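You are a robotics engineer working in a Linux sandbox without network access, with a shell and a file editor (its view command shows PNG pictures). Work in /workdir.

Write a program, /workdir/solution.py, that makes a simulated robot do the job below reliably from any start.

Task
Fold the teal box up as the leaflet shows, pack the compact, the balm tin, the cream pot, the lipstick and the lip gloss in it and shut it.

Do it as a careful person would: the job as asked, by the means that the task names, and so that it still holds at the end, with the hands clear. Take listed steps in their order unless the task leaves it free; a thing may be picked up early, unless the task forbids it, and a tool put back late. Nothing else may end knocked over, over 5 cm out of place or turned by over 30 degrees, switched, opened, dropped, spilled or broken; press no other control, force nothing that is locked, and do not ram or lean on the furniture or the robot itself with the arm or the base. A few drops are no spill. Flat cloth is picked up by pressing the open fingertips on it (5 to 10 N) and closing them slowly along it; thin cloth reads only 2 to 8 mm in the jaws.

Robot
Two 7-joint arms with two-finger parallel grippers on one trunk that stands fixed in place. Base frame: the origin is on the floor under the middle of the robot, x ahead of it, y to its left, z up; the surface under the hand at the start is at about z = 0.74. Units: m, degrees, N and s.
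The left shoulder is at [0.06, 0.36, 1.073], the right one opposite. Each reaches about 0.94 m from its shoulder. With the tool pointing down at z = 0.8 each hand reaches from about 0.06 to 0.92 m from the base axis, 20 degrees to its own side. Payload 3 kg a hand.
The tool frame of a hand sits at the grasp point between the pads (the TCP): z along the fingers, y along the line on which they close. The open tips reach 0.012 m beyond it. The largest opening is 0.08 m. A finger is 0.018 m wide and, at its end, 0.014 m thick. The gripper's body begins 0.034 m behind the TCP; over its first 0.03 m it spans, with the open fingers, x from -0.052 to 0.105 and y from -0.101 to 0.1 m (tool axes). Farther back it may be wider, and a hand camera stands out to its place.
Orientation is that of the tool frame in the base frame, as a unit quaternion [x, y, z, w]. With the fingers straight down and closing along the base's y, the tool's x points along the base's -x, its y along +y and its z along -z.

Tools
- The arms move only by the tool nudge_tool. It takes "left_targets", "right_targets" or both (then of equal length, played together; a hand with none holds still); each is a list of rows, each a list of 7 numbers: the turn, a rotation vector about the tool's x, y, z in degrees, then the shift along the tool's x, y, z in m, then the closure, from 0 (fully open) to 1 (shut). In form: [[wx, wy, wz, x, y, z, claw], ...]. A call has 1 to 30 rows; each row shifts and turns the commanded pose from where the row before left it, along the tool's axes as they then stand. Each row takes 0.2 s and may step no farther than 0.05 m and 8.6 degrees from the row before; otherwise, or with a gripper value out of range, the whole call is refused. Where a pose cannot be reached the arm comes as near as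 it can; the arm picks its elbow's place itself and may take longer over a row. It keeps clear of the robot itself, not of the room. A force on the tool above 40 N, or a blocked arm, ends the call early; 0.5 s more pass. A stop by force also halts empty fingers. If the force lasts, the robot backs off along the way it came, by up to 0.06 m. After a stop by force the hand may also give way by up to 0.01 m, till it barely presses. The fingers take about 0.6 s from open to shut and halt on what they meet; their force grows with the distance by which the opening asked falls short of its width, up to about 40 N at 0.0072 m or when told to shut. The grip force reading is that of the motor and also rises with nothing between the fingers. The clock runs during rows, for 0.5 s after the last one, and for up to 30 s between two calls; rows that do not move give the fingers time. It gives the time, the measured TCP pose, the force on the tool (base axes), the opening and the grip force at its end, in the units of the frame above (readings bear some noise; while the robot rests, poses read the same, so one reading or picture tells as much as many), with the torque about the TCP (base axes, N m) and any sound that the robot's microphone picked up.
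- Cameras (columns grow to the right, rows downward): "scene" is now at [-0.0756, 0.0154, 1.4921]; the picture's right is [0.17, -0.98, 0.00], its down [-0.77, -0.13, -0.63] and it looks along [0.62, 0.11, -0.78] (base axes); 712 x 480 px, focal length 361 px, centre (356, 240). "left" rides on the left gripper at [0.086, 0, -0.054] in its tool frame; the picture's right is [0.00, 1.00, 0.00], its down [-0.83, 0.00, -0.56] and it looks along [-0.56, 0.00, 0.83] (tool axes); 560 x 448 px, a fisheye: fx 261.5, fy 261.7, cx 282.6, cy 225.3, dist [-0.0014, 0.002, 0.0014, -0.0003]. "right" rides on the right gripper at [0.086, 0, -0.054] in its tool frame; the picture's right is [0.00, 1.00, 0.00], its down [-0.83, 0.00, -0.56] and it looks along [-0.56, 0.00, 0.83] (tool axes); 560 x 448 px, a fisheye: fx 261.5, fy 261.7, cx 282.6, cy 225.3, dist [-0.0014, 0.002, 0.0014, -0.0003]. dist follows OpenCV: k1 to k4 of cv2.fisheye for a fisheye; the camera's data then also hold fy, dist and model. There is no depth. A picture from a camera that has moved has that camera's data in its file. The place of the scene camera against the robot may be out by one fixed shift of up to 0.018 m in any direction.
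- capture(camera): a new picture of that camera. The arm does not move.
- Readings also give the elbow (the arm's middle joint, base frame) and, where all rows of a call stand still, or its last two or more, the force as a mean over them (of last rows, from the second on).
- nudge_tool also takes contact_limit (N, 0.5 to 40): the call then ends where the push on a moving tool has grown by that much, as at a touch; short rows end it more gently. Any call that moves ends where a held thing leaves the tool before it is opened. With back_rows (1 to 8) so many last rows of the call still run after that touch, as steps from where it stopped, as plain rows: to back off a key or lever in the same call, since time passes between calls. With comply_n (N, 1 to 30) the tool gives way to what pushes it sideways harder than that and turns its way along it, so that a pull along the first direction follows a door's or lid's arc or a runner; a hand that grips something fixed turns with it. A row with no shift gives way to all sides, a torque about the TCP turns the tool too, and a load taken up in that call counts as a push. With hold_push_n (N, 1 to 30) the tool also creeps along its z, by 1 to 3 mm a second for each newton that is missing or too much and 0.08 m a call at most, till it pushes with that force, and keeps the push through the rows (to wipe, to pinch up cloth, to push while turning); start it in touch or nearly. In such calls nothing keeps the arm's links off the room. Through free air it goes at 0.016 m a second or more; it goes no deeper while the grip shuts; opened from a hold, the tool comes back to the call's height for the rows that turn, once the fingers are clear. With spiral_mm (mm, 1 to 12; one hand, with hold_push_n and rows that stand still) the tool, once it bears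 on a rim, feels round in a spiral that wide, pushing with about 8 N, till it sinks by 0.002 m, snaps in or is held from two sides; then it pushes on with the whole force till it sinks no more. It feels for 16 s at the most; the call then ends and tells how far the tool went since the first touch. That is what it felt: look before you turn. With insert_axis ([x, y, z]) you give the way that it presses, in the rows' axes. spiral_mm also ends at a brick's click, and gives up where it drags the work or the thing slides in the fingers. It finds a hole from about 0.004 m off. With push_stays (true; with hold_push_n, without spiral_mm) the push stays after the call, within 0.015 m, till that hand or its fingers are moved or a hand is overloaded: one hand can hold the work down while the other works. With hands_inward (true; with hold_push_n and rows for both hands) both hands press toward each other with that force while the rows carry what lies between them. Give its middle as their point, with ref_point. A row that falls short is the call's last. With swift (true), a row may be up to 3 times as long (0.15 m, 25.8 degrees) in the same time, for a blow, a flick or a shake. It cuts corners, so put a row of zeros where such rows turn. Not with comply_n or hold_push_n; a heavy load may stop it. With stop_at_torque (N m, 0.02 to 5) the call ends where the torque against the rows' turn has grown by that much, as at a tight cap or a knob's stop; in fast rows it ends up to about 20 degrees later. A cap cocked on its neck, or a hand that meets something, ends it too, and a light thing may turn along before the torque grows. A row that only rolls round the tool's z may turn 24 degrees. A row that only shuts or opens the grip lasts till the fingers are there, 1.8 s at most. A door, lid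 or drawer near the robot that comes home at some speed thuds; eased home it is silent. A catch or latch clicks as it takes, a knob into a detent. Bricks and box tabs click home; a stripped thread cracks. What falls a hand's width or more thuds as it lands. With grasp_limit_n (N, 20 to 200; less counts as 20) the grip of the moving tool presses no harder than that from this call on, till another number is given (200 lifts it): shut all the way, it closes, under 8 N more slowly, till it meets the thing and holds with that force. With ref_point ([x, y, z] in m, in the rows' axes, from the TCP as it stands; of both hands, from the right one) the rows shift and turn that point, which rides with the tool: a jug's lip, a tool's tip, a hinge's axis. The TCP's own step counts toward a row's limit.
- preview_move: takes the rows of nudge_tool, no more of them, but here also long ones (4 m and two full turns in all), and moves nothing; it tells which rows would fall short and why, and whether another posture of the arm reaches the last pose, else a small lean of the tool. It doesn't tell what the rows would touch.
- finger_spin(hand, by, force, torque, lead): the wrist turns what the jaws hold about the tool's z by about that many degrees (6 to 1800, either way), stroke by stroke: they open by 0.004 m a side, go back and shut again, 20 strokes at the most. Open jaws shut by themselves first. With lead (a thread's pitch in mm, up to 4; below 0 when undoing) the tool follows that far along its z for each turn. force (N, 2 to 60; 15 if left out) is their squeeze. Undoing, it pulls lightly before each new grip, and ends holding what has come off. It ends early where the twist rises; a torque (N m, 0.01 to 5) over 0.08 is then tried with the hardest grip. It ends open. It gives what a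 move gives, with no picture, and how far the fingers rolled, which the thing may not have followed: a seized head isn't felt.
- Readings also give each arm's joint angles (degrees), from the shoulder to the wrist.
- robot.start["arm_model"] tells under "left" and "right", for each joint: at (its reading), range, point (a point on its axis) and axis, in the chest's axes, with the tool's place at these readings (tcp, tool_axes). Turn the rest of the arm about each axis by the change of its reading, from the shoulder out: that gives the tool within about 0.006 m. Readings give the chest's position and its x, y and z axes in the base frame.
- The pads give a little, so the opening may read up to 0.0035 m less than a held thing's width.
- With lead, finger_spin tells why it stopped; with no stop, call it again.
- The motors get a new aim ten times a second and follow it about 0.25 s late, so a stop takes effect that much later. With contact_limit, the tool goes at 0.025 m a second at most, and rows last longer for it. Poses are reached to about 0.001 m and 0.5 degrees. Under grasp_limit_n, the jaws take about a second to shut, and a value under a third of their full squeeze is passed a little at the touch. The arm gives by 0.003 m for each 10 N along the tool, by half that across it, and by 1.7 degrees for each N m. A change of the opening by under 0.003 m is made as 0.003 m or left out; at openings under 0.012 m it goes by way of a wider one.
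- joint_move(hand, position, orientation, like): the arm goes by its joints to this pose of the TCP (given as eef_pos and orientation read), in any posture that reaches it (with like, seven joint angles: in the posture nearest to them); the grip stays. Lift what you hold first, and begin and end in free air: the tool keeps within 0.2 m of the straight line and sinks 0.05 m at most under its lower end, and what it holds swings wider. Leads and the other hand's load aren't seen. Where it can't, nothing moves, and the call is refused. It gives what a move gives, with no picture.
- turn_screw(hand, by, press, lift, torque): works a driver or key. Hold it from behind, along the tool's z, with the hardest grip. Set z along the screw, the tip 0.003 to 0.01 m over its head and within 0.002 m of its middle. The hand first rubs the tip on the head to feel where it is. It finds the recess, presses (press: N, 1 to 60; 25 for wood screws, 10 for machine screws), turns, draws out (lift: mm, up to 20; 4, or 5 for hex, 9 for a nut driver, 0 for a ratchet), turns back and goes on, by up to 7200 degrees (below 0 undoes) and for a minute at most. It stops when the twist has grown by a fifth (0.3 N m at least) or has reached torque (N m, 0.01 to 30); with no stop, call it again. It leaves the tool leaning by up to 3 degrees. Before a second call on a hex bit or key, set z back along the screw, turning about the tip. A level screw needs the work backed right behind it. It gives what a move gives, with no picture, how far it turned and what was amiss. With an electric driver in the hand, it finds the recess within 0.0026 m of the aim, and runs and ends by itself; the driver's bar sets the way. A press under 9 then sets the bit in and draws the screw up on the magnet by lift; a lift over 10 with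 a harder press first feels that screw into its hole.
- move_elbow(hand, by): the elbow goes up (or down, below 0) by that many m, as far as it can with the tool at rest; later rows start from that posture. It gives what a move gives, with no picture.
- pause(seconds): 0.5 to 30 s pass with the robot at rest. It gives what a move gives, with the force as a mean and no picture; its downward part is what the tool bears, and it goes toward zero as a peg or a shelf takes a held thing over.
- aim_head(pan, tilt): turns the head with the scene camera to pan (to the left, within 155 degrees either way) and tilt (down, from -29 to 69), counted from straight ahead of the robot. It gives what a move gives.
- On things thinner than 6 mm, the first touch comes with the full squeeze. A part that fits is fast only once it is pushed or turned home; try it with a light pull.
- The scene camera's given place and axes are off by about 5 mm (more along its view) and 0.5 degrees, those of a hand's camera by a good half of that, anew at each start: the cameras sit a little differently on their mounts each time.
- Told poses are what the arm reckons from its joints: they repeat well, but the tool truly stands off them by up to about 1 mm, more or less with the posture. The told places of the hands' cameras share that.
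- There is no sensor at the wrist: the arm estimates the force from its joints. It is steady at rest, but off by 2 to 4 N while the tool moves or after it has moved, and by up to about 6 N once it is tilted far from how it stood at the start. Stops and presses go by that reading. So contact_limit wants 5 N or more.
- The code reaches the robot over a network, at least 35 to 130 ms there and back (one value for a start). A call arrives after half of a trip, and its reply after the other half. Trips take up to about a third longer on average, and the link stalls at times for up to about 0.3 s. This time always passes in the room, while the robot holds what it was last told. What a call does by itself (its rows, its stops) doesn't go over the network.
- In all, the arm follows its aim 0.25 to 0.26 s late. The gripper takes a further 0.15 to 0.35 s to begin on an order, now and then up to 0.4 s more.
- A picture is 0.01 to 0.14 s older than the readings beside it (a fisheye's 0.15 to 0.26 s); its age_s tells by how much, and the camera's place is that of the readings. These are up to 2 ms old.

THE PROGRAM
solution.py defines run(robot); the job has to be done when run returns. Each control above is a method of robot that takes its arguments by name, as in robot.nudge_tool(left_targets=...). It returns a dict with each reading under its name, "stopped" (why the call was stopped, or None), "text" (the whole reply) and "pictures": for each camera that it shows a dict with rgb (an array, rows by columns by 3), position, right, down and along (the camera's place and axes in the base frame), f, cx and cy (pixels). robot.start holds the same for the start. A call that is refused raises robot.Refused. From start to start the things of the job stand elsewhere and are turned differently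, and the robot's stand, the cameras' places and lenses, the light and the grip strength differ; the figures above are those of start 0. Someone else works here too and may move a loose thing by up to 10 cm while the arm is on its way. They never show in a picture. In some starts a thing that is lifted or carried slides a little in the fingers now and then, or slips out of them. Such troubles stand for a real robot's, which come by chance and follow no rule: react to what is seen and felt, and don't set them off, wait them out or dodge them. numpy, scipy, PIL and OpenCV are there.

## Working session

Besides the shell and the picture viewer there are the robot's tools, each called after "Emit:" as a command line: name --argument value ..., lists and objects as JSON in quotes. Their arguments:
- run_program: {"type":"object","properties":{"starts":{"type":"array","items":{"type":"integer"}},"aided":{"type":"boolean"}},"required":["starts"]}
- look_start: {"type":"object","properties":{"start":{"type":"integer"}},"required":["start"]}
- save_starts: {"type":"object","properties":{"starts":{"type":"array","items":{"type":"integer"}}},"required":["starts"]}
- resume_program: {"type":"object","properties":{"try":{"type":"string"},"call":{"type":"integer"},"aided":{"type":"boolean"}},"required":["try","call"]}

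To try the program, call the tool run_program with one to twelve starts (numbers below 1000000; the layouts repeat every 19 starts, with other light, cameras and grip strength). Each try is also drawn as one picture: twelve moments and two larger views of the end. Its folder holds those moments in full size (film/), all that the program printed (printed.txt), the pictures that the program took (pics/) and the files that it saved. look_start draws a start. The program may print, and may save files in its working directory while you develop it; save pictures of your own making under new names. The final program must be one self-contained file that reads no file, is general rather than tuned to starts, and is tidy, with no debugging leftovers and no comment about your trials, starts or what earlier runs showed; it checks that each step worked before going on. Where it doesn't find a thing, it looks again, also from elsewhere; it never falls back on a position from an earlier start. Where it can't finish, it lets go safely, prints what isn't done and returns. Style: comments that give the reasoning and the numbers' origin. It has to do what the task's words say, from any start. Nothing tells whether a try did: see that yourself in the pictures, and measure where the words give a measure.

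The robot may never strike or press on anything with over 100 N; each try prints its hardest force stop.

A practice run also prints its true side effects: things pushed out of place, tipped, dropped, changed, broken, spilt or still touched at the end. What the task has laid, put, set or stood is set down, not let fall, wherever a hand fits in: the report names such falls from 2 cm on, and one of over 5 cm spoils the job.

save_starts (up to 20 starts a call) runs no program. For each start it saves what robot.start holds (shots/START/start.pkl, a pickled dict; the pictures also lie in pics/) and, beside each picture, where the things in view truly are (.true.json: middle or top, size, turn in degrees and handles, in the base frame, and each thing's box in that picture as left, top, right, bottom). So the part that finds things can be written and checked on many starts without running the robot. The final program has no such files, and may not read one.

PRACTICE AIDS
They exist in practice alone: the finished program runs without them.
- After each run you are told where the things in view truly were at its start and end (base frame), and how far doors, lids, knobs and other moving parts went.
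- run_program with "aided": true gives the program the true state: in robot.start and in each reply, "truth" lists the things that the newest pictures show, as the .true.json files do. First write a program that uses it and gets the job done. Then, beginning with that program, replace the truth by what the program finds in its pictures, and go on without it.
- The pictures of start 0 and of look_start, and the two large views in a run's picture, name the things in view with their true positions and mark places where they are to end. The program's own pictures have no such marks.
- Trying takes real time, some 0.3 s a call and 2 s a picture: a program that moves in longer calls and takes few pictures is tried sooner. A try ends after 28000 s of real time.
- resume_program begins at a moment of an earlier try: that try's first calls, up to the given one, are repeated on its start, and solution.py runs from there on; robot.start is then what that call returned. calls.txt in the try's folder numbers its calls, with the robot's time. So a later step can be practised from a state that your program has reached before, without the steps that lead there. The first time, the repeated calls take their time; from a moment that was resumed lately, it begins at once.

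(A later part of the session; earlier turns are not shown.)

```bash
cd /workdir && cat src/c_vision.py src/d_things.py
```

```text
# -------------------------------------------------------------------- seeing

def hand_balls(tip, axes, gap):
    """Balls (middle, radius) that cover the fingers, the gripper's body and the wrist."""
    balls = [((0, side * (gap / 2 + out), -back), radius) for side in (-1, 1)
             for out, back, radius in ((7, 7, 14), (12, 22, 16), (22, 38, 19))]
    balls += [((0, y, -back), 27) for y in range(-80, 81, 20) for back in (68, 100)]
    balls += [((0, 0, -back), 52) for back in range(150, 300, 35)]
    balls += [((-38, 0, -76), 24), ((92, 0, -78), 26)]
    return [(tip + axes @ middle, radius) for middle, radius in balls]


def sample(image, pixels):
    return map_coordinates(image, [pixels[..., 1], pixels[..., 0]], order=1)


class View:
    """A picture with its camera. `mount` corrects the camera's told place (mm) and axes (degrees)."""

    def __init__(self, picture, mount, balls):
        self.picture, self.mount = picture, mount
        self.place = 1000 * np.array(picture["position"])
        self.axes = np.array([picture[key] for key in ("right", "down", "along")]).T
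        self.fisheye = picture.get("model") == "fisheye"
        self.rgb = cv2.GaussianBlur(np.float32(picture["rgb"]), (0, 0), 0.7)
        self.clear = self.unhidden(balls)
        red, green = self.rgb[..., 0], self.rgb[..., 1]
        self.cyan = green - red
        # The ratio is near 0.4 on the card, lit or shaded, and near 0 on the board and the table.
        self.teal = np.where(self.cyan > 0.17 * (green + red + 10), self.clear, -self.clear)

    def project(self, points, mount=None):
        mount, lens = self.mount if mount is None else mount, self.picture
        tilt = Rotation.from_rotvec(np.radians(mount[3:])).as_matrix()
        local = ((points - self.place) @ self.axes - mount[:3]) @ tilt
        across, ahead = local[..., :2], local[..., 2:]
        if self.fisheye:
            angle = np.arctan2(np.linalg.norm(across, axis=-1, keepdims=True), ahead)
            across = unit(across) * angle * np.polyval([*lens["dist"][::-1], 1], np.minimum(angle, 1.6) ** 2)
        else:
            across = across / np.maximum(ahead, 1)
        return across * [lens["f"], lens.get("fy", lens["f"])] + [lens["cx"], lens["cy"]]

    def unhidden(self, balls):
        """1 where the picture shows the room, 0 behind a hand and at the fisheye's dark rim."""
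        lens = self.picture
        rows, columns = np.indices(self.rgb.shape[:2])
        rim = 1.08 * lens["f"] if self.fisheye else np.inf
        clear = np.float32(np.hypot(columns - lens["cx"], rows - lens["cy"]) < rim)
        ring = np.array([[cosd(a), sind(a)] for a in range(0, 360, 30)])
        for middle, radius in balls:
            sight = middle - self.place
            if sight @ self.axes[:, 2] > radius:
                first = unit(np.cross(sight, self.axes[:, 0]))
                disc = middle + 1.08 * radius * ring @ [first, unit(np.cross(sight, first))]
                cv2.fillPoly(clear, [np.int32(self.project(disc))], 0)
        return clear

    def silhouette(self, frame, angles):
        """1 where the card would show if the box stood at `frame` with these fold angles."""
        mask = np.zeros(self.clear.shape, np.float32)
        for name, (axes, shift) in folded(angles).items():
            corners = lifted(PANELS[name][3], 0)
            border = np.linspace(corners, np.roll(corners, -1, axis=0), 12, axis=1).reshape(-1, 3)
            cv2.fillPoly(mask, [np.int32(self.project(frame.out(border @ axes.T + shift)).round())], 1)
        return mask

    def outline(self, frame, angles, spacing=6.0):
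        """Points of the card's edges that show against the room: in the box, in the picture, and the way out."""
        points, tangents = [], []
        for name, (axes, shift) in folded(angles).items():
            flat, normals = along_outline(PANELS[name][3], spacing)
            # The cut edges are brown, so the teal ends with the face that is turned to the camera.
            face = np.sign((frame.into(self.place) - shift) @ axes[:, 2])
            points.append(lifted(flat, face * CARD / 2) @ axes.T + shift)
            tangents.append(np.cross(lifted(normals, 0), Z) @ axes.T)
        points, tangents = np.concatenate(points), np.concatenate(tangents)
        pixels = self.project(frame.out(points))
        normals = unit(self.project(frame.out(points + tangents)) - pixels) @ [[0, 1], [-1, 0]]
        mask = self.silhouette(frame, angles)
        sides = sum(sample(mask, pixels - k * normals) - sample(mask, pixels + k * normals) for k in (3, 6))
        normals *= np.sign(sides)[:, None]
        seen = sample(self.clear, pixels + 6 * normals) * sample(self.clear, pixels - 6 * normals) > 0.99
        keep = seen & (np.abs(sides) > 1.9)
        return points[keep], pixels[keep], normals[keep]

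    def match(self, frame, angles, span):
        """Pair outline points with the nearest teal edge within `span` pixels; also count those sought."""
        points, pixels, normals = self.outline(frame, angles)
        steps = np.arange(-span - 3, span + 4)
        teal = sample(self.teal, pixels[:, None] + steps[:, None] * normals[:, None])
        falls = (teal[:, :-5] > 0.5) & (teal[:, 2:-3] > 0) & (teal[:, 3:-2] <= 0) & (teal[:, 5:] < -0.5)
        offsets = steps[2:-3] + 0.5
        pixels = pixels + offsets[np.argmin(np.abs(offsets) + 1000 * ~falls, axis=1), None] * normals
        # The area under the blurred colour step gives the edge to a fraction of a pixel.
        cyan = sample(self.cyan, pixels[:, None] + np.arange(-4, 5)[:, None] * normals[:, None])
        share = (cyan - cyan[:, -1:]) / np.maximum(cyan[:, :1] - cyan[:, -1:], 1)
        pixels += (np.clip(share[:, 1:-1], -0.2, 1.2).sum(axis=1) - 3.5)[:, None] * normals
        found = falls.any(axis=1)
        return points[found], pixels[found], normals[found], len(points)


def fit_box(views, frame, angles, spans=(16, 8, 4), calibrate=False):
    """Fit the box's place to the views, and with `calibrate` their camera's mount too.

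    Returns the frame and, for the worst view, the share of the outline that lies on a teal edge.
    """
    def misfit(guess):
        place, mount = frame.moved(*guess[:3]), guess[3:] if calibrate else None
        # Raised edges count for less: their fold angles are only known to a few degrees.
        errors = [np.sum((view.project(place.out(points), mount) - pixels) * normals, axis=1) / (1 + points[:, 2] / 12)
                  for view, (points, pixels, normals, _) in zip(views, pairs)]
        return np.concatenate([*errors, 0.1 * guess])  # what the edges leave open stays as it was

    for span in spans:
        pairs = [view.match(frame, angles, span) for view in views]
        start = np.r_[0.0, 0.0, 0.0, views[0].mount if calibrate else []]
        best = least_squares(misfit, start, loss="cauchy", f_scale=span / 5).x
        frame = frame.moved(*best[:3])
        for view in views if calibrate else ():
            view.mount = best[3:]
    pairs = [view.match(frame, angles, 3) for view in views]
    return frame, min(len(points) / max(sought, 25) for points, _, _, sought in pairs)


def search_box(view, frame, angles, extent, swing):
    """Find the box up to `extent` mm and `swing` degrees from `frame`: teal inside its outline, none outside."""
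    grid = lifted(list(product(np.arange(-260, 261, 13.0), np.arange(-400, 300, 13.0))), 0)
    inner = np.concatenate([lifted(0.3 * PANELS[name][3].mean(axis=0) + 0.7 * along_outline(PANELS[name][3], 50)[0], 0)
                            @ axes.T + shift for name, (axes, shift) in folded(angles).items()])
    # Seen from the camera, the box covers this patch of the board; the ring round it must be bare.
    cover = sample(view.silhouette(frame, angles), view.project(frame.out(grid))).reshape(41, -1)
    outer = grid[(cv2.dilate(cover, np.ones((5, 5))) > cv2.dilate(cover, np.ones((3, 3)))).ravel()]
    for step, turn_step in ((20, 6), (5, 2)):
        shifts = lifted(list(product(np.arange(-extent, extent + 1, step), repeat=2)), 0)
        tries = []
        for yaw in frame.yaw + np.arange(-swing, swing + 1, turn_step):
            inside, outside = (sample(view.teal, view.project(Frame(frame.origin, yaw).out(points) + shifts[:, None]))
                               for points in (inner, outer))
            scores = inside.mean(axis=1) - outside.mean(axis=1)
            tries.append((scores.max(), Frame(frame.origin + shifts[scores.argmax()], yaw)))
        frame, extent, swing = max(tries, key=lambda entry: entry[0])[1], step, turn_step
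    return fit_box([view], frame, angles, (24, 12, 6, 4))


def fold_angle(view, frame, angles, name, choices):
    """The angle of one fold at which the box's silhouette agrees best with the picture."""
    return max(choices, key=lambda angle: np.sum(view.silhouette(frame, {**angles, name: angle}) * view.teal))


# ---------------------------------------------------- the board and the goods

BOARD_HEIGHT = 8.0


def ramp(values, low, high):
    return np.clip((values - low) / (high - low), 0, 1)


def colour_maps(rgb):
    """How far each pixel has each colour. Ratios of the channels don't change with shade."""
    red, green, blue = np.moveaxis(rgb + 8, -1, 0)
    warm, yellow = (red - green) / (red + green), (green - blue) / (green + blue)
    maps = {"red": ramp(warm, 0.25, 0.4) * ramp(yellow, 0.25, 0.15),
            "gold": ramp(yellow, 0.12, 0.25) * ramp(warm, -0.05, 0.0),
            "pink": ramp(warm - yellow, 0.08, 0.16) * ramp(warm, 0.38, 0.3),
            "teal": ramp(warm, -0.15, -0.28)}
    maps["plain"] = 1 - sum(maps.values())
    maps["dark"] = -1.3 * np.log(np.maximum(red, green)) - 0.8 * maps["teal"]
    return maps


class Thing:
    """A flat-topped thing. Its length runs along its own x; `coloured` is the part of it that has its colour."""

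    def __init__(self, name, size, colour, symmetry, coloured=1.0):
        self.name, self.colour, self.symmetry, self.coloured = name, colour, symmetry, coloured
        self.length, self.width, self.height = size
        self.round = symmetry == 0
        self.place = None      # a Frame under its middle
        self.packed = False

    def distance(self, points):
        """From points in the thing's own frame to its outline; below 0 inside."""
        if self.round:
            return np.linalg.norm(points[..., :2], axis=-1) - self.width / 2
        beyond = np.abs(points[..., :2]) - [self.length / 2, self.width / 2]
        return np.linalg.norm(np.maximum(beyond, 0), axis=-1) + np.minimum(beyond.max(axis=-1), 0)

    def distance_from(self, points):
        """The same for points in the base frame."""
        return self.distance(self.place.into(points))

    def templates(self, yaw, grain):
        """Weights for the two edge maps along its outline, and for its face and the ring round it."""
        count = int(np.hypot(self.length, self.width) / 2 / grain + 18 / grain)
        line = np.arange(-count, count + 1) * grain
        own = lifted(np.stack(np.meshgrid(line, line), axis=-1), 0) @ turn(Z, yaw)
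        distance = self.distance(own)
        slope_y, slope_x = np.gradient(distance, grain)
        rim = np.exp(-(distance / grain) ** 2)
        face = (distance < -1) & (own[..., 0] < self.length * (self.coloured - 0.5))
        ring = (distance < 16) & ~face & (np.abs(distance) > 1)
        return [np.float32(weights) for weights in (rim * (slope_x ** 2 - slope_y ** 2) / rim.sum(),
                rim * 2 * slope_x * slope_y / rim.sum(), face / face.sum(), ring / ring.sum())]


def new_goods():
    """The goods with their sizes, the wide ones first: they need the most room for the fingers."""
    return [Thing("compact", (54, 54, 18), "dark", 90), Thing("balm tin", (50, 50, 19), "plain", 0),
            Thing("cream pot", (44, 44, 24), "gold", 0), Thing("lipstick", (74, 21, 21), "red", 360, 0.66),
            Thing("lip gloss", (96, 18, 18), "pink", 360, 0.66)]


def plan_maps(views, points, colour, grain):
    """Edge directions and one colour on a level grid of points, averaged over the views.

    Only what lies at the grid's height falls together in all views, so the
    top of a thing stands out from its sides, its shadow and its highlights.
    """
    total, weight = 0, 0
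    for view in views:
        pixels = np.float32(view.project(points))
        rgb = cv2.remap(view.rgb, pixels, None, cv2.INTER_LINEAR)
        seen = cv2.erode(cv2.remap(view.clear, pixels, None, cv2.INTER_NEAREST), np.ones((3, 3)))
        seen *= np.float32(200 / np.linalg.norm(points - view.place, axis=-1)) ** 3  # near views are sharper
        slope_x, slope_y = (cv2.Sobel(np.log(rgb + 15), -1, *order) / 8 for order in ((1, 0), (0, 1)))
        xx, yy, xy = (np.mean(a * b, axis=-1) for a, b in ((slope_x, slope_x), (slope_y, slope_y), (slope_x, slope_y)))
        # Faint edges count like strong ones, down to the grain of the picture (1.5 % a pixel).
        strength = cv2.dilate(xx + yy, np.ones((3, 3)), iterations=int(np.ceil(2 / grain))) + 0.015 ** 2
        total = total + seen * np.array([(xx - yy) / strength, 2 * xy / strength, colour_maps(rgb)[colour]])
        weight = weight + seen
    return np.float32(total / (weight + 1e-6)), np.float32(weight > 0)


def match_thing(views, thing, area, extent, grain, yaws, allowed):
    """The best place for a thing that stands at the level of the frame `area`, and its score (up to 2)."""
    xs, ys = (np.arange(-half, half + grain, grain) for half in extent)
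    points = area.out(lifted(np.stack(np.meshgrid(xs, ys), axis=-1), thing.height))
    (straight, slanted, colour), seen = plan_maps(views, points, thing.colour, grain)
    free, best = allowed(points), (-np.inf, None)

    def weighed(image, weights):
        return cv2.filter2D(image, -1, weights, borderType=cv2.BORDER_CONSTANT)

    for yaw in yaws:
        on_straight, on_slanted, face, ring = thing.templates(yaw, grain)
        edges = 1.5 * (weighed(straight, on_straight) + weighed(slanted, on_slanted))
        shown = weighed(seen, face)
        inside, outside = weighed(colour, face) / (shown + 1e-3), weighed(colour, ring) / (weighed(seen, ring) + 1e-3)
        # Bare metal has no colour of its own: there the outline has to tell.
        tint = edges + inside - 1 if thing.colour == "plain" else np.tanh(1.3 * (inside - outside))
        score = np.where(free & (shown > 0.6), edges + tint, -1)
        spot = np.unravel_index(score.argmax(), score.shape)
        if score[spot] > best[0]:
            best = score[spot], Frame(points[spot] - thing.height * Z, area.yaw + yaw)
    return best


def find_board(views, box):
    """The board under the blank; its own x runs across the robot, like its length."""
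    board = Thing("board", (880, 340, 0), "dark", 180)
    board.place = Frame(box.origin, 90)
    for grain, yaws in ((6.0, np.arange(-24, 25, 1.5)), (2.5, np.arange(-1.2, 1.3, 0.3))):
        score, board.place = match_thing(views, board, board.place, (600, 330), grain, yaws,
                                         lambda points: np.linalg.norm(points - box.origin, axis=-1) < 160)
    if score < 0.6:
        raise Trouble("the board under the blank was not found")
    return board


def find_thing(views, thing, board, area, extent, others):
    """Look for one of the goods within `extent` of `area`, away from the `others`. Returns (score, place)."""
    def allowed(points):
        right_level = np.abs(np.clip(board.distance_from(points), -12, 12) - (12 if drop else -12)) < 18
        on_table = board.place.into(points)[..., 1] < board.width / 2 + 20  # its edge is just before the board
        return np.all([right_level, on_table, *(other.distance_from(points) > 4 for other in others)], axis=0)

    found = []
    # Beside the board a thing lies on the table, 8 lower, or leans on the board's edge.
    for drop in (0.0, 6.0):
        level = Frame([*area.origin[:2], board.place.origin[2] - drop], area.yaw)
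        _, place = match_thing(views, thing, level, extent, 2.0, range(0, max(thing.symmetry, 1), 8), allowed)
        near = thing.length / 2 + 25
        found.append(match_thing(views, thing, place, (near, near), 0.8, [0] if thing.round else range(-6, 7), allowed))
    return max(found, key=lambda entry: entry[0])
```

```bash
cd /workdir && cat src/f_bench.py src/g_fold.py
```

```text
# ------------------------------------------------ knowing where everything is

# With the fingers down, the elbow is fully bent near 285 from the shoulder and straight near 796.
# Each degree of lean toward the shoulder adds 3.
LEAST_RADIUS, MOST_RADIUS = 298.0, 785.0
PARKING = {LEFT: ((-40, 250, 200), down(150)), RIGHT: ((50, -330, 190), down(270))}


class Bench(Arms):
    """Keeps track of the box, the board and the goods, holds the box down and drags it about."""

    def __init__(self, robot):
        super().__init__(robot)
        self.angles = {}       # the folds as they stand
        self.board = None
        self.home = None       # where the blank lay
        self.goods = new_goods()

    def within_reach(self, hand, at):
        """The nearest point to `at` that the hand reaches with its fingers down."""
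        offset = (self.box.out(at) - self.shoulders[hand]) * [1, 1, 0]
        radius = np.clip(np.linalg.norm(offset), LEAST_RADIUS + 10, MOST_RADIUS)
        return self.box.into(self.box.out(at) + radius * unit(offset) - offset)

    def park(self, hand):
        at, axes = PARKING[hand]
        self.travel(hand, self.within_reach(hand, at), axes)

    def let_go(self):
        """Open the jaws on what they hold, draw both hands back along their fingers and park them."""
        ways = {}
        for hand, apart in ((LEFT, Y), (RIGHT, -Y)):
            if self.gaps[hand] < self.gap(hand) - 0.5:
                self.squeeze(hand, Way(gap=min(self.gap(hand) + 20, FULL_GAP)))
            start, back = self.aim(hand), -self.aims[hand][1][:, 2] @ self.box.axes
            free = start + max(75 - start[2], 12) / max(back[2], 0.5) * back
            ways[hand] = [Way(start + 12 * back, step=4), Way(free, step=20), Way(free + 40 * apart + 20 * Z, step=20)]
        self.play(ways)
        for hand in HANDS:
            self.park(hand)

    def view_from(self, hand, at, heading):
        self.travel(hand, self.within_reach(hand, at), down(heading), FULL_GAP)
        return self.snap(hand)

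    def scan_for_box(self):
        """Find the box roughly with the scene camera, turning the head if need be."""
        for pan in (None, -10, -35, 20):
            if pan is not None:
                self.call("aim_head", pan=pan, tilt=52)
            frame, share = search_box(self.snap("scene"), self.box, self.angles, 300, 42)
            if share > 0.55:
                self.box = frame
                return
        raise Trouble("the teal box was not found")

    def refit(self, view):
        """Take the box's place from a view; True if it is about where it was thought to be."""
        before = self.box
        frame, share = fit_box([view], before, self.angles)
        if share < 0.8:
            wider, wider_share = search_box(view, before, self.angles, 120, 30)
            if wider_share > share + 0.1:
                frame, share = wider, wider_share
        if share < 0.5:
            raise Trouble("the box does not look as it should")
        self.box = frame
        return np.linalg.norm(frame.origin - before.origin) < 8 and abs(frame.yaw - before.yaw) < 3

    def hover(self, hand, at, axes, gap=None):
        """Bring a hand over the box and look from there, again if the box has been moved meanwhile."""
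        for _ in range(4):
            self.travel(hand, at, axes, gap)
            view = self.snap(hand)
            if self.refit(view):
                return view
        raise Trouble("the box does not keep still")

    def measure(self, view, name, choices):
        self.angles[name] = fold_angle(view, self.box, self.angles, name, choices)
        return self.angles[name]

    def feel_level(self):
        """The board's height, from a touch on the middle of the blank."""
        at = self.within_reach(LEFT, [-20, 30, 45])
        self.travel(LEFT, at, down(150), 0)
        if not (self.feel(LEFT, Way(at - 90 * Z, step=2)) and self.bear(LEFT, 3, -45)):
            raise Trouble("the blank was not felt")
        self.box = self.box.moved(0, 0, z=self.tip(LEFT)[2] - CARD)

    def calibrate(self, hand, stations):
        """Find the camera's true mount from views of the flat blank that differ in place, height and heading."""
        views = [self.view_from(hand, at, heading) for at, heading in stations]
        rough, _ = search_box(views[-1], self.box, {}, 120, 30)
        frame, share = fit_box(views, rough, {}, (40, 20, 10, 5, 4), calibrate=True)
        if share < 0.75:
            raise Trouble("the views of the blank do not agree")
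        self.box, self.mounts[hand] = frame, views[0].mount
        return views

    def survey_views(self):
        """Views of the board to the left of the box and of the table behind it."""
        stations = self.board.place.out([(240, 80, 210), (400, 70, 210), (400, -110, 210), (240, -110, 210)])
        return [self.view_from(LEFT, at, 180) for at in self.box.into(stations)]

    def spot_thing(self, thing, views, area, extent):
        """Update one thing's place from the views; False if it isn't there.

        Clutter scores up to about 0.9, and up to 0.6 for the tin, which has only its rim to go by.
        """
        others = [other for other in self.goods if other is not thing and other.place is not None]
        score, place = find_thing(views, thing, self.board, area, extent, others if thing.colour in ("plain", "pink") else [])
        if score > (0.7 if thing.colour == "plain" else 0.95):
            thing.place = place
            return True
        return False

    def spot_goods(self, views):
        """The tin and the gloss come last: the pot's rim and the lipstick's highlights look like them."""
        for thing in self.goods:
            thing.place = None
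        for thing in sorted(self.goods, key=lambda thing: thing.colour in ("plain", "pink")):
            self.spot_thing(thing, views, self.board.place.moved(260, -50), (240, 240))

    def survey(self):
        """Find the blank, the board and the goods, and calibrate both hand cameras on the blank."""
        # The search begins in the middle of what both arms reach, at the told height of the table.
        self.box = Frame([540, -100, 740 + BOARD_HEIGHT])
        self.scan_for_box()
        self.park(RIGHT)
        self.feel_level()
        views = self.calibrate(LEFT, [((-30, 130, 70), 120), ((0, 30, 170), 90), ((0, 150, 150), 260), ((0, 10, 170), 180)])
        self.board = find_board(views, self.box)
        views += self.survey_views()
        self.board = find_board(views, self.box)
        self.spot_goods(views[-4:])
        self.park(LEFT)
        self.calibrate(RIGHT, [((30, -240, 70), 270), ((0, -40, 170), 340), ((0, -220, 150), 180), ((0, -40, 170), 200)])
        self.home = self.box

    def pin(self, hand, x, y, axes, gap=0):
        """Hold the card down with about 20 N, enough against the push that lifts an edge."""
        self.hover(hand, [x, y, 120], axes, gap)
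        self.move(hand, Way([x, y, 22]), Way([x, y, 8], step=6), Way([x, y, -1], step=1.5))
        if not self.bear(hand, 7, -12):
            raise Trouble("the card was not felt under the holding hand")

    def pin_front_wall(self):
        """The left hand holds the tray by its front wall, leaning out of the way of the lid."""
        self.hover(LEFT, [-20, 90, 140], down(90), 0)
        self.move(LEFT, Way([-20, 80, 90], down(90, 0, 40)), Way([-20, 70, 65]), Way([-20, 70, 56], step=1.5))
        if not self.bear(LEFT, 3, 50):
            raise Trouble("the front wall was not felt under the holding hand")

    def unpin(self, hand):
        self.move(hand, Way(self.aim(hand) + 15 * Z, step=5))
        self.park(hand)

    def grip_card(self, hand, *ways):
        """Follow the ways with the jaws astride a panel and close on it."""
        self.move(hand, *ways, Way(gap=0))
        if not 0.4 < self.gap(hand) < 5:
            raise Trouble("the jaws did not close on the card")

    def shortfall(self, frame, needs):
        """By how many mm in all the box, standing at `frame`, misses what the next step needs."""
        def depth(points):  # behind the middle of the board
            return -self.board.place.into(frame.out(points))[..., 1]

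        edge = self.board.width / 2
        # The leaflet may stand 18 behind the board; it leans back by 30 degrees.
        body = np.concatenate([needs["body"], needs["swept"]])
        misses = [np.max(depth(body) - (body[:, 2] + BOARD_HEIGHT) * 0.577) - edge - 18,
                  np.abs(depth(lifted(PANELS["base"][3], 0))).max() - edge - 8,
                  self.board.distance_from(frame.out(needs["footing"])).max(),
                  self.radius(LEFT, frame.out(needs["left"])).max() - MOST_RADIUS,
                  self.radius(RIGHT, frame.out(needs["right"])).max() - MOST_RADIUS,
                  LEAST_RADIUS - self.radius(RIGHT, frame.out(needs["right"])).min()]
        swept = frame.out(needs["swept"])
        misses += [0.5 * (12 - thing.distance_from(swept).min()) for thing in self.goods if thing.place is not None]
        return np.maximum(misses, 0).sum()

    def arrange(self, left, right, body, footing=((0, 0, 0),), homeward=False):
        """If need be, drag the box by its near side to where the next step can be done.

        `left` and `right` are points that the hands must reach, `body` points of a
        gripper that must stay off the leaflet, `footing` points where a finger needs bare board.
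        """
        card = [lifted(along_outline(PANELS[name][3], 25)[0], 0) @ axes.T + shift
                for name, (axes, shift) in folded(self.angles).items()]
        needs = dict(left=left, right=right, body=body, footing=footing, swept=np.concatenate([*card, footing]))
        square = self.board.place.moved(0, 0, -90)
        wanted = (self.home if homeward else self.box).origin

        def cost(frame):
            return (self.shortfall(frame, needs) + 0.03 * np.linalg.norm(frame.origin - wanted)
                    + 0.3 * abs(frame.yaw - square.yaw))

        goal = min((square.moved(x, y) for x, y in product(range(-80, 81, 5), range(-130, 151, 10))), key=cost)
        if cost(self.box) < cost(goal) + 1:
            return
        self.park(RIGHT)
        hold, axes = vec(-HALF_X, 0, 18), down(90)
        self.hover(LEFT, hold + 92 * Z, axes, 36)
        self.grip_card(LEFT, Way(hold + 60 * Z), Way(hold, step=25))
        end = self.box.into(goal.out(hold)) + 0.5 * Z
        # The goods lie toward +y: move away from them first, or toward them last.
        corner = vec(hold[0], end[1], end[2]) if end[1] < 0 else vec(end[0], hold[1], end[2])
        self.move(LEFT, Way(corner, step=8), Way(end, turn(Z, goal.yaw - self.box.yaw) @ axes, step=6), Way(gap=36))
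        self.box = goal
        self.move(LEFT, Way(hold + 92 * Z))


# ------------------------------------------------------------------- folding

# A crease keeps half of the angle it was bent to, and 0.6 of it when held this long.
SETTING_TIME = 12.0


def lid_point(back, slope, x, out, above):
    """A point `out` from the lid's hinge and `above` its inner face; both angles count from lying flat."""
    return vec(x, -HALF_Y - (WALL - 0.5) * cosd(back) - out * cosd(slope) + above * sind(slope),
               CARD / 2 + (WALL - 0.5) * sind(back) + out * sind(slope) + above * cosd(slope))


class Folder(Bench):
    """The leaflet's folding steps."""

    def lift_edge(self, hand, name, along, length, heading, bite=3.0, sag=0.0):
        """Swing a flat panel up to 70 degrees, so that it springs back to about 35 and a finger fits under it.

        Card this thin can't be pinched off the board. The back of a finger is pressed `bite` mm
        against its edge and carries it up by friction. `sag` allows for creases within the panel.
        """
        _, hinge, outward, _ = PANELS[name]
        axes = down(heading, *(-3 * outward[:2]))  # leaning in, so that the finger's corner is lowest

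        def finger(out, z):
            return hinge + along + (out + FINGER) * outward + z * Z

        def on_edge(angle):
            radius = length - sag * angle / 70
            return Way(finger(radius * cosd(angle) - bite - min(angle / 20, 1), radius * sind(angle) + floor))

        above = finger(length + 6, 70)
        cramped = self.radius(hand, self.box.out(above)) < LEAST_RADIUS + 40
        view = self.hover(hand, above, turn(Y, 8 * cramped) @ axes, 0)
        for attempt in range(4):
            if self.measure(view, name, range(0, 106, 3)) > 20:
                return
            if attempt == 3 or attempt and not self.refit(view):
                raise Trouble(f"the panel {name} did not come up")
            self.move(hand, Way(finger(length + 6, 32), axes))
            if self.feel(hand, Way(finger(length + 6, 5), step=4)):
                raise Trouble(f"something lies beside the panel {name}")
            self.move(hand, Way(finger(length + 4, -1.5), step=1.3))
            # The tip must brush the board, or be as low where the card hangs over its edge.
            floor = self.tip(hand)[2] - 0.6 if self.bear(hand, 2.3, -4) else -0.5 - attempt
            self.move(hand, Way(finger(length + 4, floor)), Way(on_edge(0).at, step=2.5))
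            self.move(hand, *map(on_edge, (2, 4, 7, 10, 14, 18, 22, 26, 30, 36, 43, 50, 57, 64, 70)), Way(), Way(),
                      Way(finger(length + 8, length * sind(70)), step=15))
            view = self.snap(hand)
            bite += 0.7

    def crease(self, hand, name, along, length, angle, axes, hold=SETTING_TIME, half=FINGER):
        """Push a lifted panel over to `angle` with the shut fingers, `half` thick, and let it spring back."""
        _, hinge, outward, _ = PANELS[name]

        def finger(out, z):
            return hinge + along + (out + half) * outward + z * Z

        def pushing(angle):
            if angle < 90:  # the panel's edge rides on the finger's back; later the tip bears on its face
                return Way(finger(length * cosd(angle) - np.interp(angle, [60, 90], [2, -CARD / 2]),
                                  length * sind(angle) - 9))
            return Way(finger((length - 10) * cosd(angle) + CARD / 2 * sind(angle),
                              (length - 10) * sind(angle) + CARD / 2 * (1 - cosd(angle))))

        start = np.clip(self.angles[name] - 15, 20, 68)
        self.move(hand, Way(axes=axes), Way(pushing(start).at + 13 * outward, step=12),
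                  *map(pushing, np.linspace(start, angle, 20)))
        self.wait(hold)
        self.angles[name] = angle * (0.6 if hold == SETTING_TIME else 0.5)
        self.move(hand, *map(pushing, np.linspace(angle, 68, 8)[1:]))
        self.park(hand)

    def check_crease(self, holder, name):
        """The holding hand lets go and looks: from over the blank the panel's top edge shows against the board."""
        rest = self.angles[name]
        self.move(holder, Way(self.aim(holder) + 15 * Z, step=5), Way(lifted(self.aim(holder)[:2], 120)))
        view = self.snap(holder)
        self.refit(view)
        if self.measure(view, name, np.arange(20, rest + 8, 2)) < rest - 12:
            raise Trouble(f"the crease of the panel {name} did not set")
        self.angles[name] = min(self.angles[name], rest - 1)
        self.park(holder)

    def crease_side(self, hand, side, axes):
        self.crease(hand, ("side", side), -50 * side * Y, WALL, 150, axes)
        # Bent that far, a side presses its ears on the flat walls, which splays them a little.
        self.angles.update({("ear", side, end): -11 for end in (BACK, FRONT)})

    def fold_near_side(self):
        self.pin(RIGHT, 65, -50, down(270, 0, -20))
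        self.lift_edge(LEFT, ("side", NEAR), 50 * Y, WALL, 90)
        self.crease_side(LEFT, NEAR, down(90, 3, 12))
        self.check_crease(RIGHT, ("side", NEAR))

    def fold_far_side(self):
        finger = HALF_X + WALL + 6 + FINGER
        self.arrange(left=[(-30, 112, 0)], right=[(finger, -50, 0)], body=[(finger + HAND_SPAN, -50, 46)])
        self.pin(LEFT, -30, 112, down(180, 3), FULL_GAP)
        self.lift_edge(RIGHT, ("side", FAR), -50 * Y, WALL, 270)
        self.crease_side(RIGHT, FAR, down(270, -3, -12))
        self.check_crease(LEFT, ("side", FAR))

    def fold_ear(self, hand, side, end):
        """Grip an ear and turn it about its upright crease; a mere push would tip the side over."""
        def holding(angle, z=35, step=25):
            at = vec(side * (HALF_X - 34 * sind(angle)), end * (EAR_HINGE + 34 * cosd(angle)), z)
            return Way(at, down(180 + side * end * (angle - 90)), step=step)

        name = ("ear", side, end)
        start = max(self.angles[name], 0)
        if start > 75:
            return
        above = holding(start, 85)
        self.travel(hand, above.at, above.axes, 36)
        self.grip_card(hand, holding(start))
        for angle in (90, 142):
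            self.move(hand, *map(holding, np.linspace(start, angle, 12)[1:]))
            self.angles[name], start = angle / 2, angle
        self.wait(SETTING_TIME)
        self.angles[name] = 85
        self.squeeze(hand, *map(holding, np.linspace(142, 84, 9)[1:]), Way(gap=20), holding(84, 90))

    def fold_ears(self, end):
        """Each hand folds the ears at its own end while the other holds the far end of the blank."""
        out = EAR_HINGE + 34
        self.arrange(left=[(HALF_X, out, 0), (75, 45, 0)], right=[(-HALF_X, -out, 0), (-80, -45, 0)],
                     body=[(HALF_X + HAND_SPAN, 0, 81)])
        worker, holder = (RIGHT, LEFT) if end == BACK else (LEFT, RIGHT)
        if end == BACK:
            self.pin(holder, 0, 165, down(90, 0, 10))
        else:
            self.pin(holder, 0, -200, down(270, 0, -10))
        for side in (FAR, NEAR):
            self.fold_ear(worker, side, end)
        self.park(worker)
        self.unpin(holder)

    def fold_front_wall(self):
        """Raise the front wall, roll its inner half over the ears and click its two tabs into the base."""
        x, length, gap = -24, FRONT_EDGE - HALF_Y, 34
        self.spot_goods(self.survey_views())  # they may have been moved into the fingers' way
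        self.arrange(left=[(x, 50, 0)], right=[(HALF_X, -40, 0)], body=[(HALF_X + HAND_SPAN, -60, 63)],
                     footing=[(x + dx, FRONT_EDGE + dy, 0) for dx, dy in product((-12, 12), (15, 45))])
        self.park(LEFT)
        self.hover(RIGHT, [HALF_X, -40, 110], down(270, 0, -22), 36)
        self.grip_card(RIGHT, Way([HALF_X, -40, 80]), Way([HALF_X, -40, 28], step=25))
        if "rim" not in self.angles:
            self.lift_edge(LEFT, "front", x * X, length, 180, bite=2.5, sag=4)

        def leading_finger(out, z, step=6):
            return Way([x, HALF_Y + 0.5 + out + FINGER + gap / 2, z], step=step)

        # The leading finger pushes the wall up against the ears, rides over its top and takes the
        # inner half down, which leaves the doubled wall between the jaws.
        self.travel(LEFT, leading_finger(118, 100).at, down(180), gap)
        arc = ((97, 37), (86, 53), (72, 68), (58, 78), (42, 86), (25, 90), (5, 91), (-12, 89), (-27, 82),
               (-36, 70), (-39, 62), (-41, 55), (-42, 48, 3), (-44, 40, 3), (-44, 12, 3))
        self.move(LEFT, leading_finger(110, 30, 15), *(leading_finger(*point) for point in arc))
        self.angles.update(front=90, rim=90, inner=90)
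        for gap in (26, 18, 13, 7):  # the outer finger stays at the wall's face
            self.squeeze(LEFT, Way([x, HALF_Y + 2 - max(gap, 7) / 2, 12], gap=gap, step=2), Way(), Way())
        for z in (10, 8, 6, 4):
            self.squeeze(LEFT, Way([x, 73, z], step=1), Way())
        self.move(LEFT, Way(gap=30), Way([x, 72, 70]))
        # The tabs drop into their slots when the wall is pinched to its thickness and its rim pressed down.
        for _ in range(4):
            self.move(LEFT, Way([0, 72.5, 68], gap=24), Way(), Way([0, 72.5, 20], step=15))
            self.squeeze(LEFT, Way(gap=6))
            self.move(LEFT, Way(gap=24), Way([0, 72, 64]))
            self.move(LEFT, Way(gap=0), Way([0, 68, 58]), Way([0, 68, 50], step=1.5), Way(), Way([0, 70, 68], step=8))
            if self.clicks >= 2:
                return self.let_go()
        raise Trouble("the front wall's tabs did not click home")

    def pin_lid(self):
        """Leaning by 24 degrees keeps the left hand clear of the right and adds 60 to its reach."""
        self.pin(LEFT, -30, -140, down(90, 0, 24))

    def fold_wing(self, side):
        """The wings are set at about 100 degrees, so that they go inside the sides by themselves."""
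        finger = (side * (LID_HALF + WING + 6 + FINGER), -228, 0)
        self.arrange(left=[(-30, -85, 0)], right=[finger], body=[(max(finger[0], -30) + HAND_SPAN, -228, 46)],
                     footing=[(side * (LID_HALF + WING + 12), -228, 0), (20, TUCK_HINGE - TUCK - 25, 0)])
        self.pin_lid()
        self.lift_edge(RIGHT, ("wing", side), -228 * Y, WING, 270)
        self.crease(RIGHT, ("wing", side), -225 * Y, WING, 168, down(270, -3 * side, -12))
        self.check_crease(LEFT, ("wing", side))

    def fold_tuck(self):
        """The tuck is only half set: its spring against the front wall is all that keeps the lid shut."""
        finger = (20, TUCK_HINGE - TUCK - 25, 0)
        self.arrange(left=[(-30, -85, 0)], right=[(0, -320, 0)], body=[(HAND_SPAN, -300, 54)], footing=[finger])
        self.pin_lid()
        self.lift_edge(RIGHT, "tuck", 20 * X, TUCK, 180)
        self.crease(RIGHT, "tuck", 0 * X, TUCK, 105, down(270, 0, -6), hold=0.5, half=FINGER_SIDE)
        self.check_crease(LEFT, "tuck")

    def raise_back_wall(self):
        """Stand the back wall up by the far wing. The lid's weight takes it back to about 33 degrees."""
        def holding(back, slope):
            axes = turn(X, -slope) @ turn(Y, -11) @ down(270, 0, -35)  # the wing leans in by 11
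            return Way(lid_point(back, slope, 92, 80, 27), axes, step=12)

        if not any(thing.packed for thing in self.goods):
            self.arrange(left=[(55, -38, 0)], right=[(10, -300, 0), (10, -150, 0)],
                         body=[(92 + HAND_SPAN, -206, 55)], homeward=True)
        self.pin_front_wall()
        path = [(back, np.interp(back, [0, 30, 88], [0, 30, 70]))
                for back in np.linspace(self.angles.get("back", 0), 88, 10)]
        first, last = holding(*path[0]), holding(40, 38)
        self.travel(RIGHT, first.at - 80 * first.axes[:, 2], first.axes, 36)
        self.grip_card(RIGHT, first)
        self.move(RIGHT, *(holding(*point) for point in path[1:]))
        self.angles["back"] = 33
        self.wait(8)
        self.move(RIGHT, holding(76, 62), holding(64, 54), holding(52, 46), last, Way(gap=36),
                  Way(last.at - 70 * last.axes[:, 2]))
        self.park(RIGHT)
        self.unpin(LEFT)
        if self.measure(self.snap("scene"), "back", range(0, 61, 2)) < 20:
            raise Trouble("the back wall fell flat again")
        self.measure(self.view_from(LEFT, [-20, 60, 160], 110), "back", range(20, 61))
```

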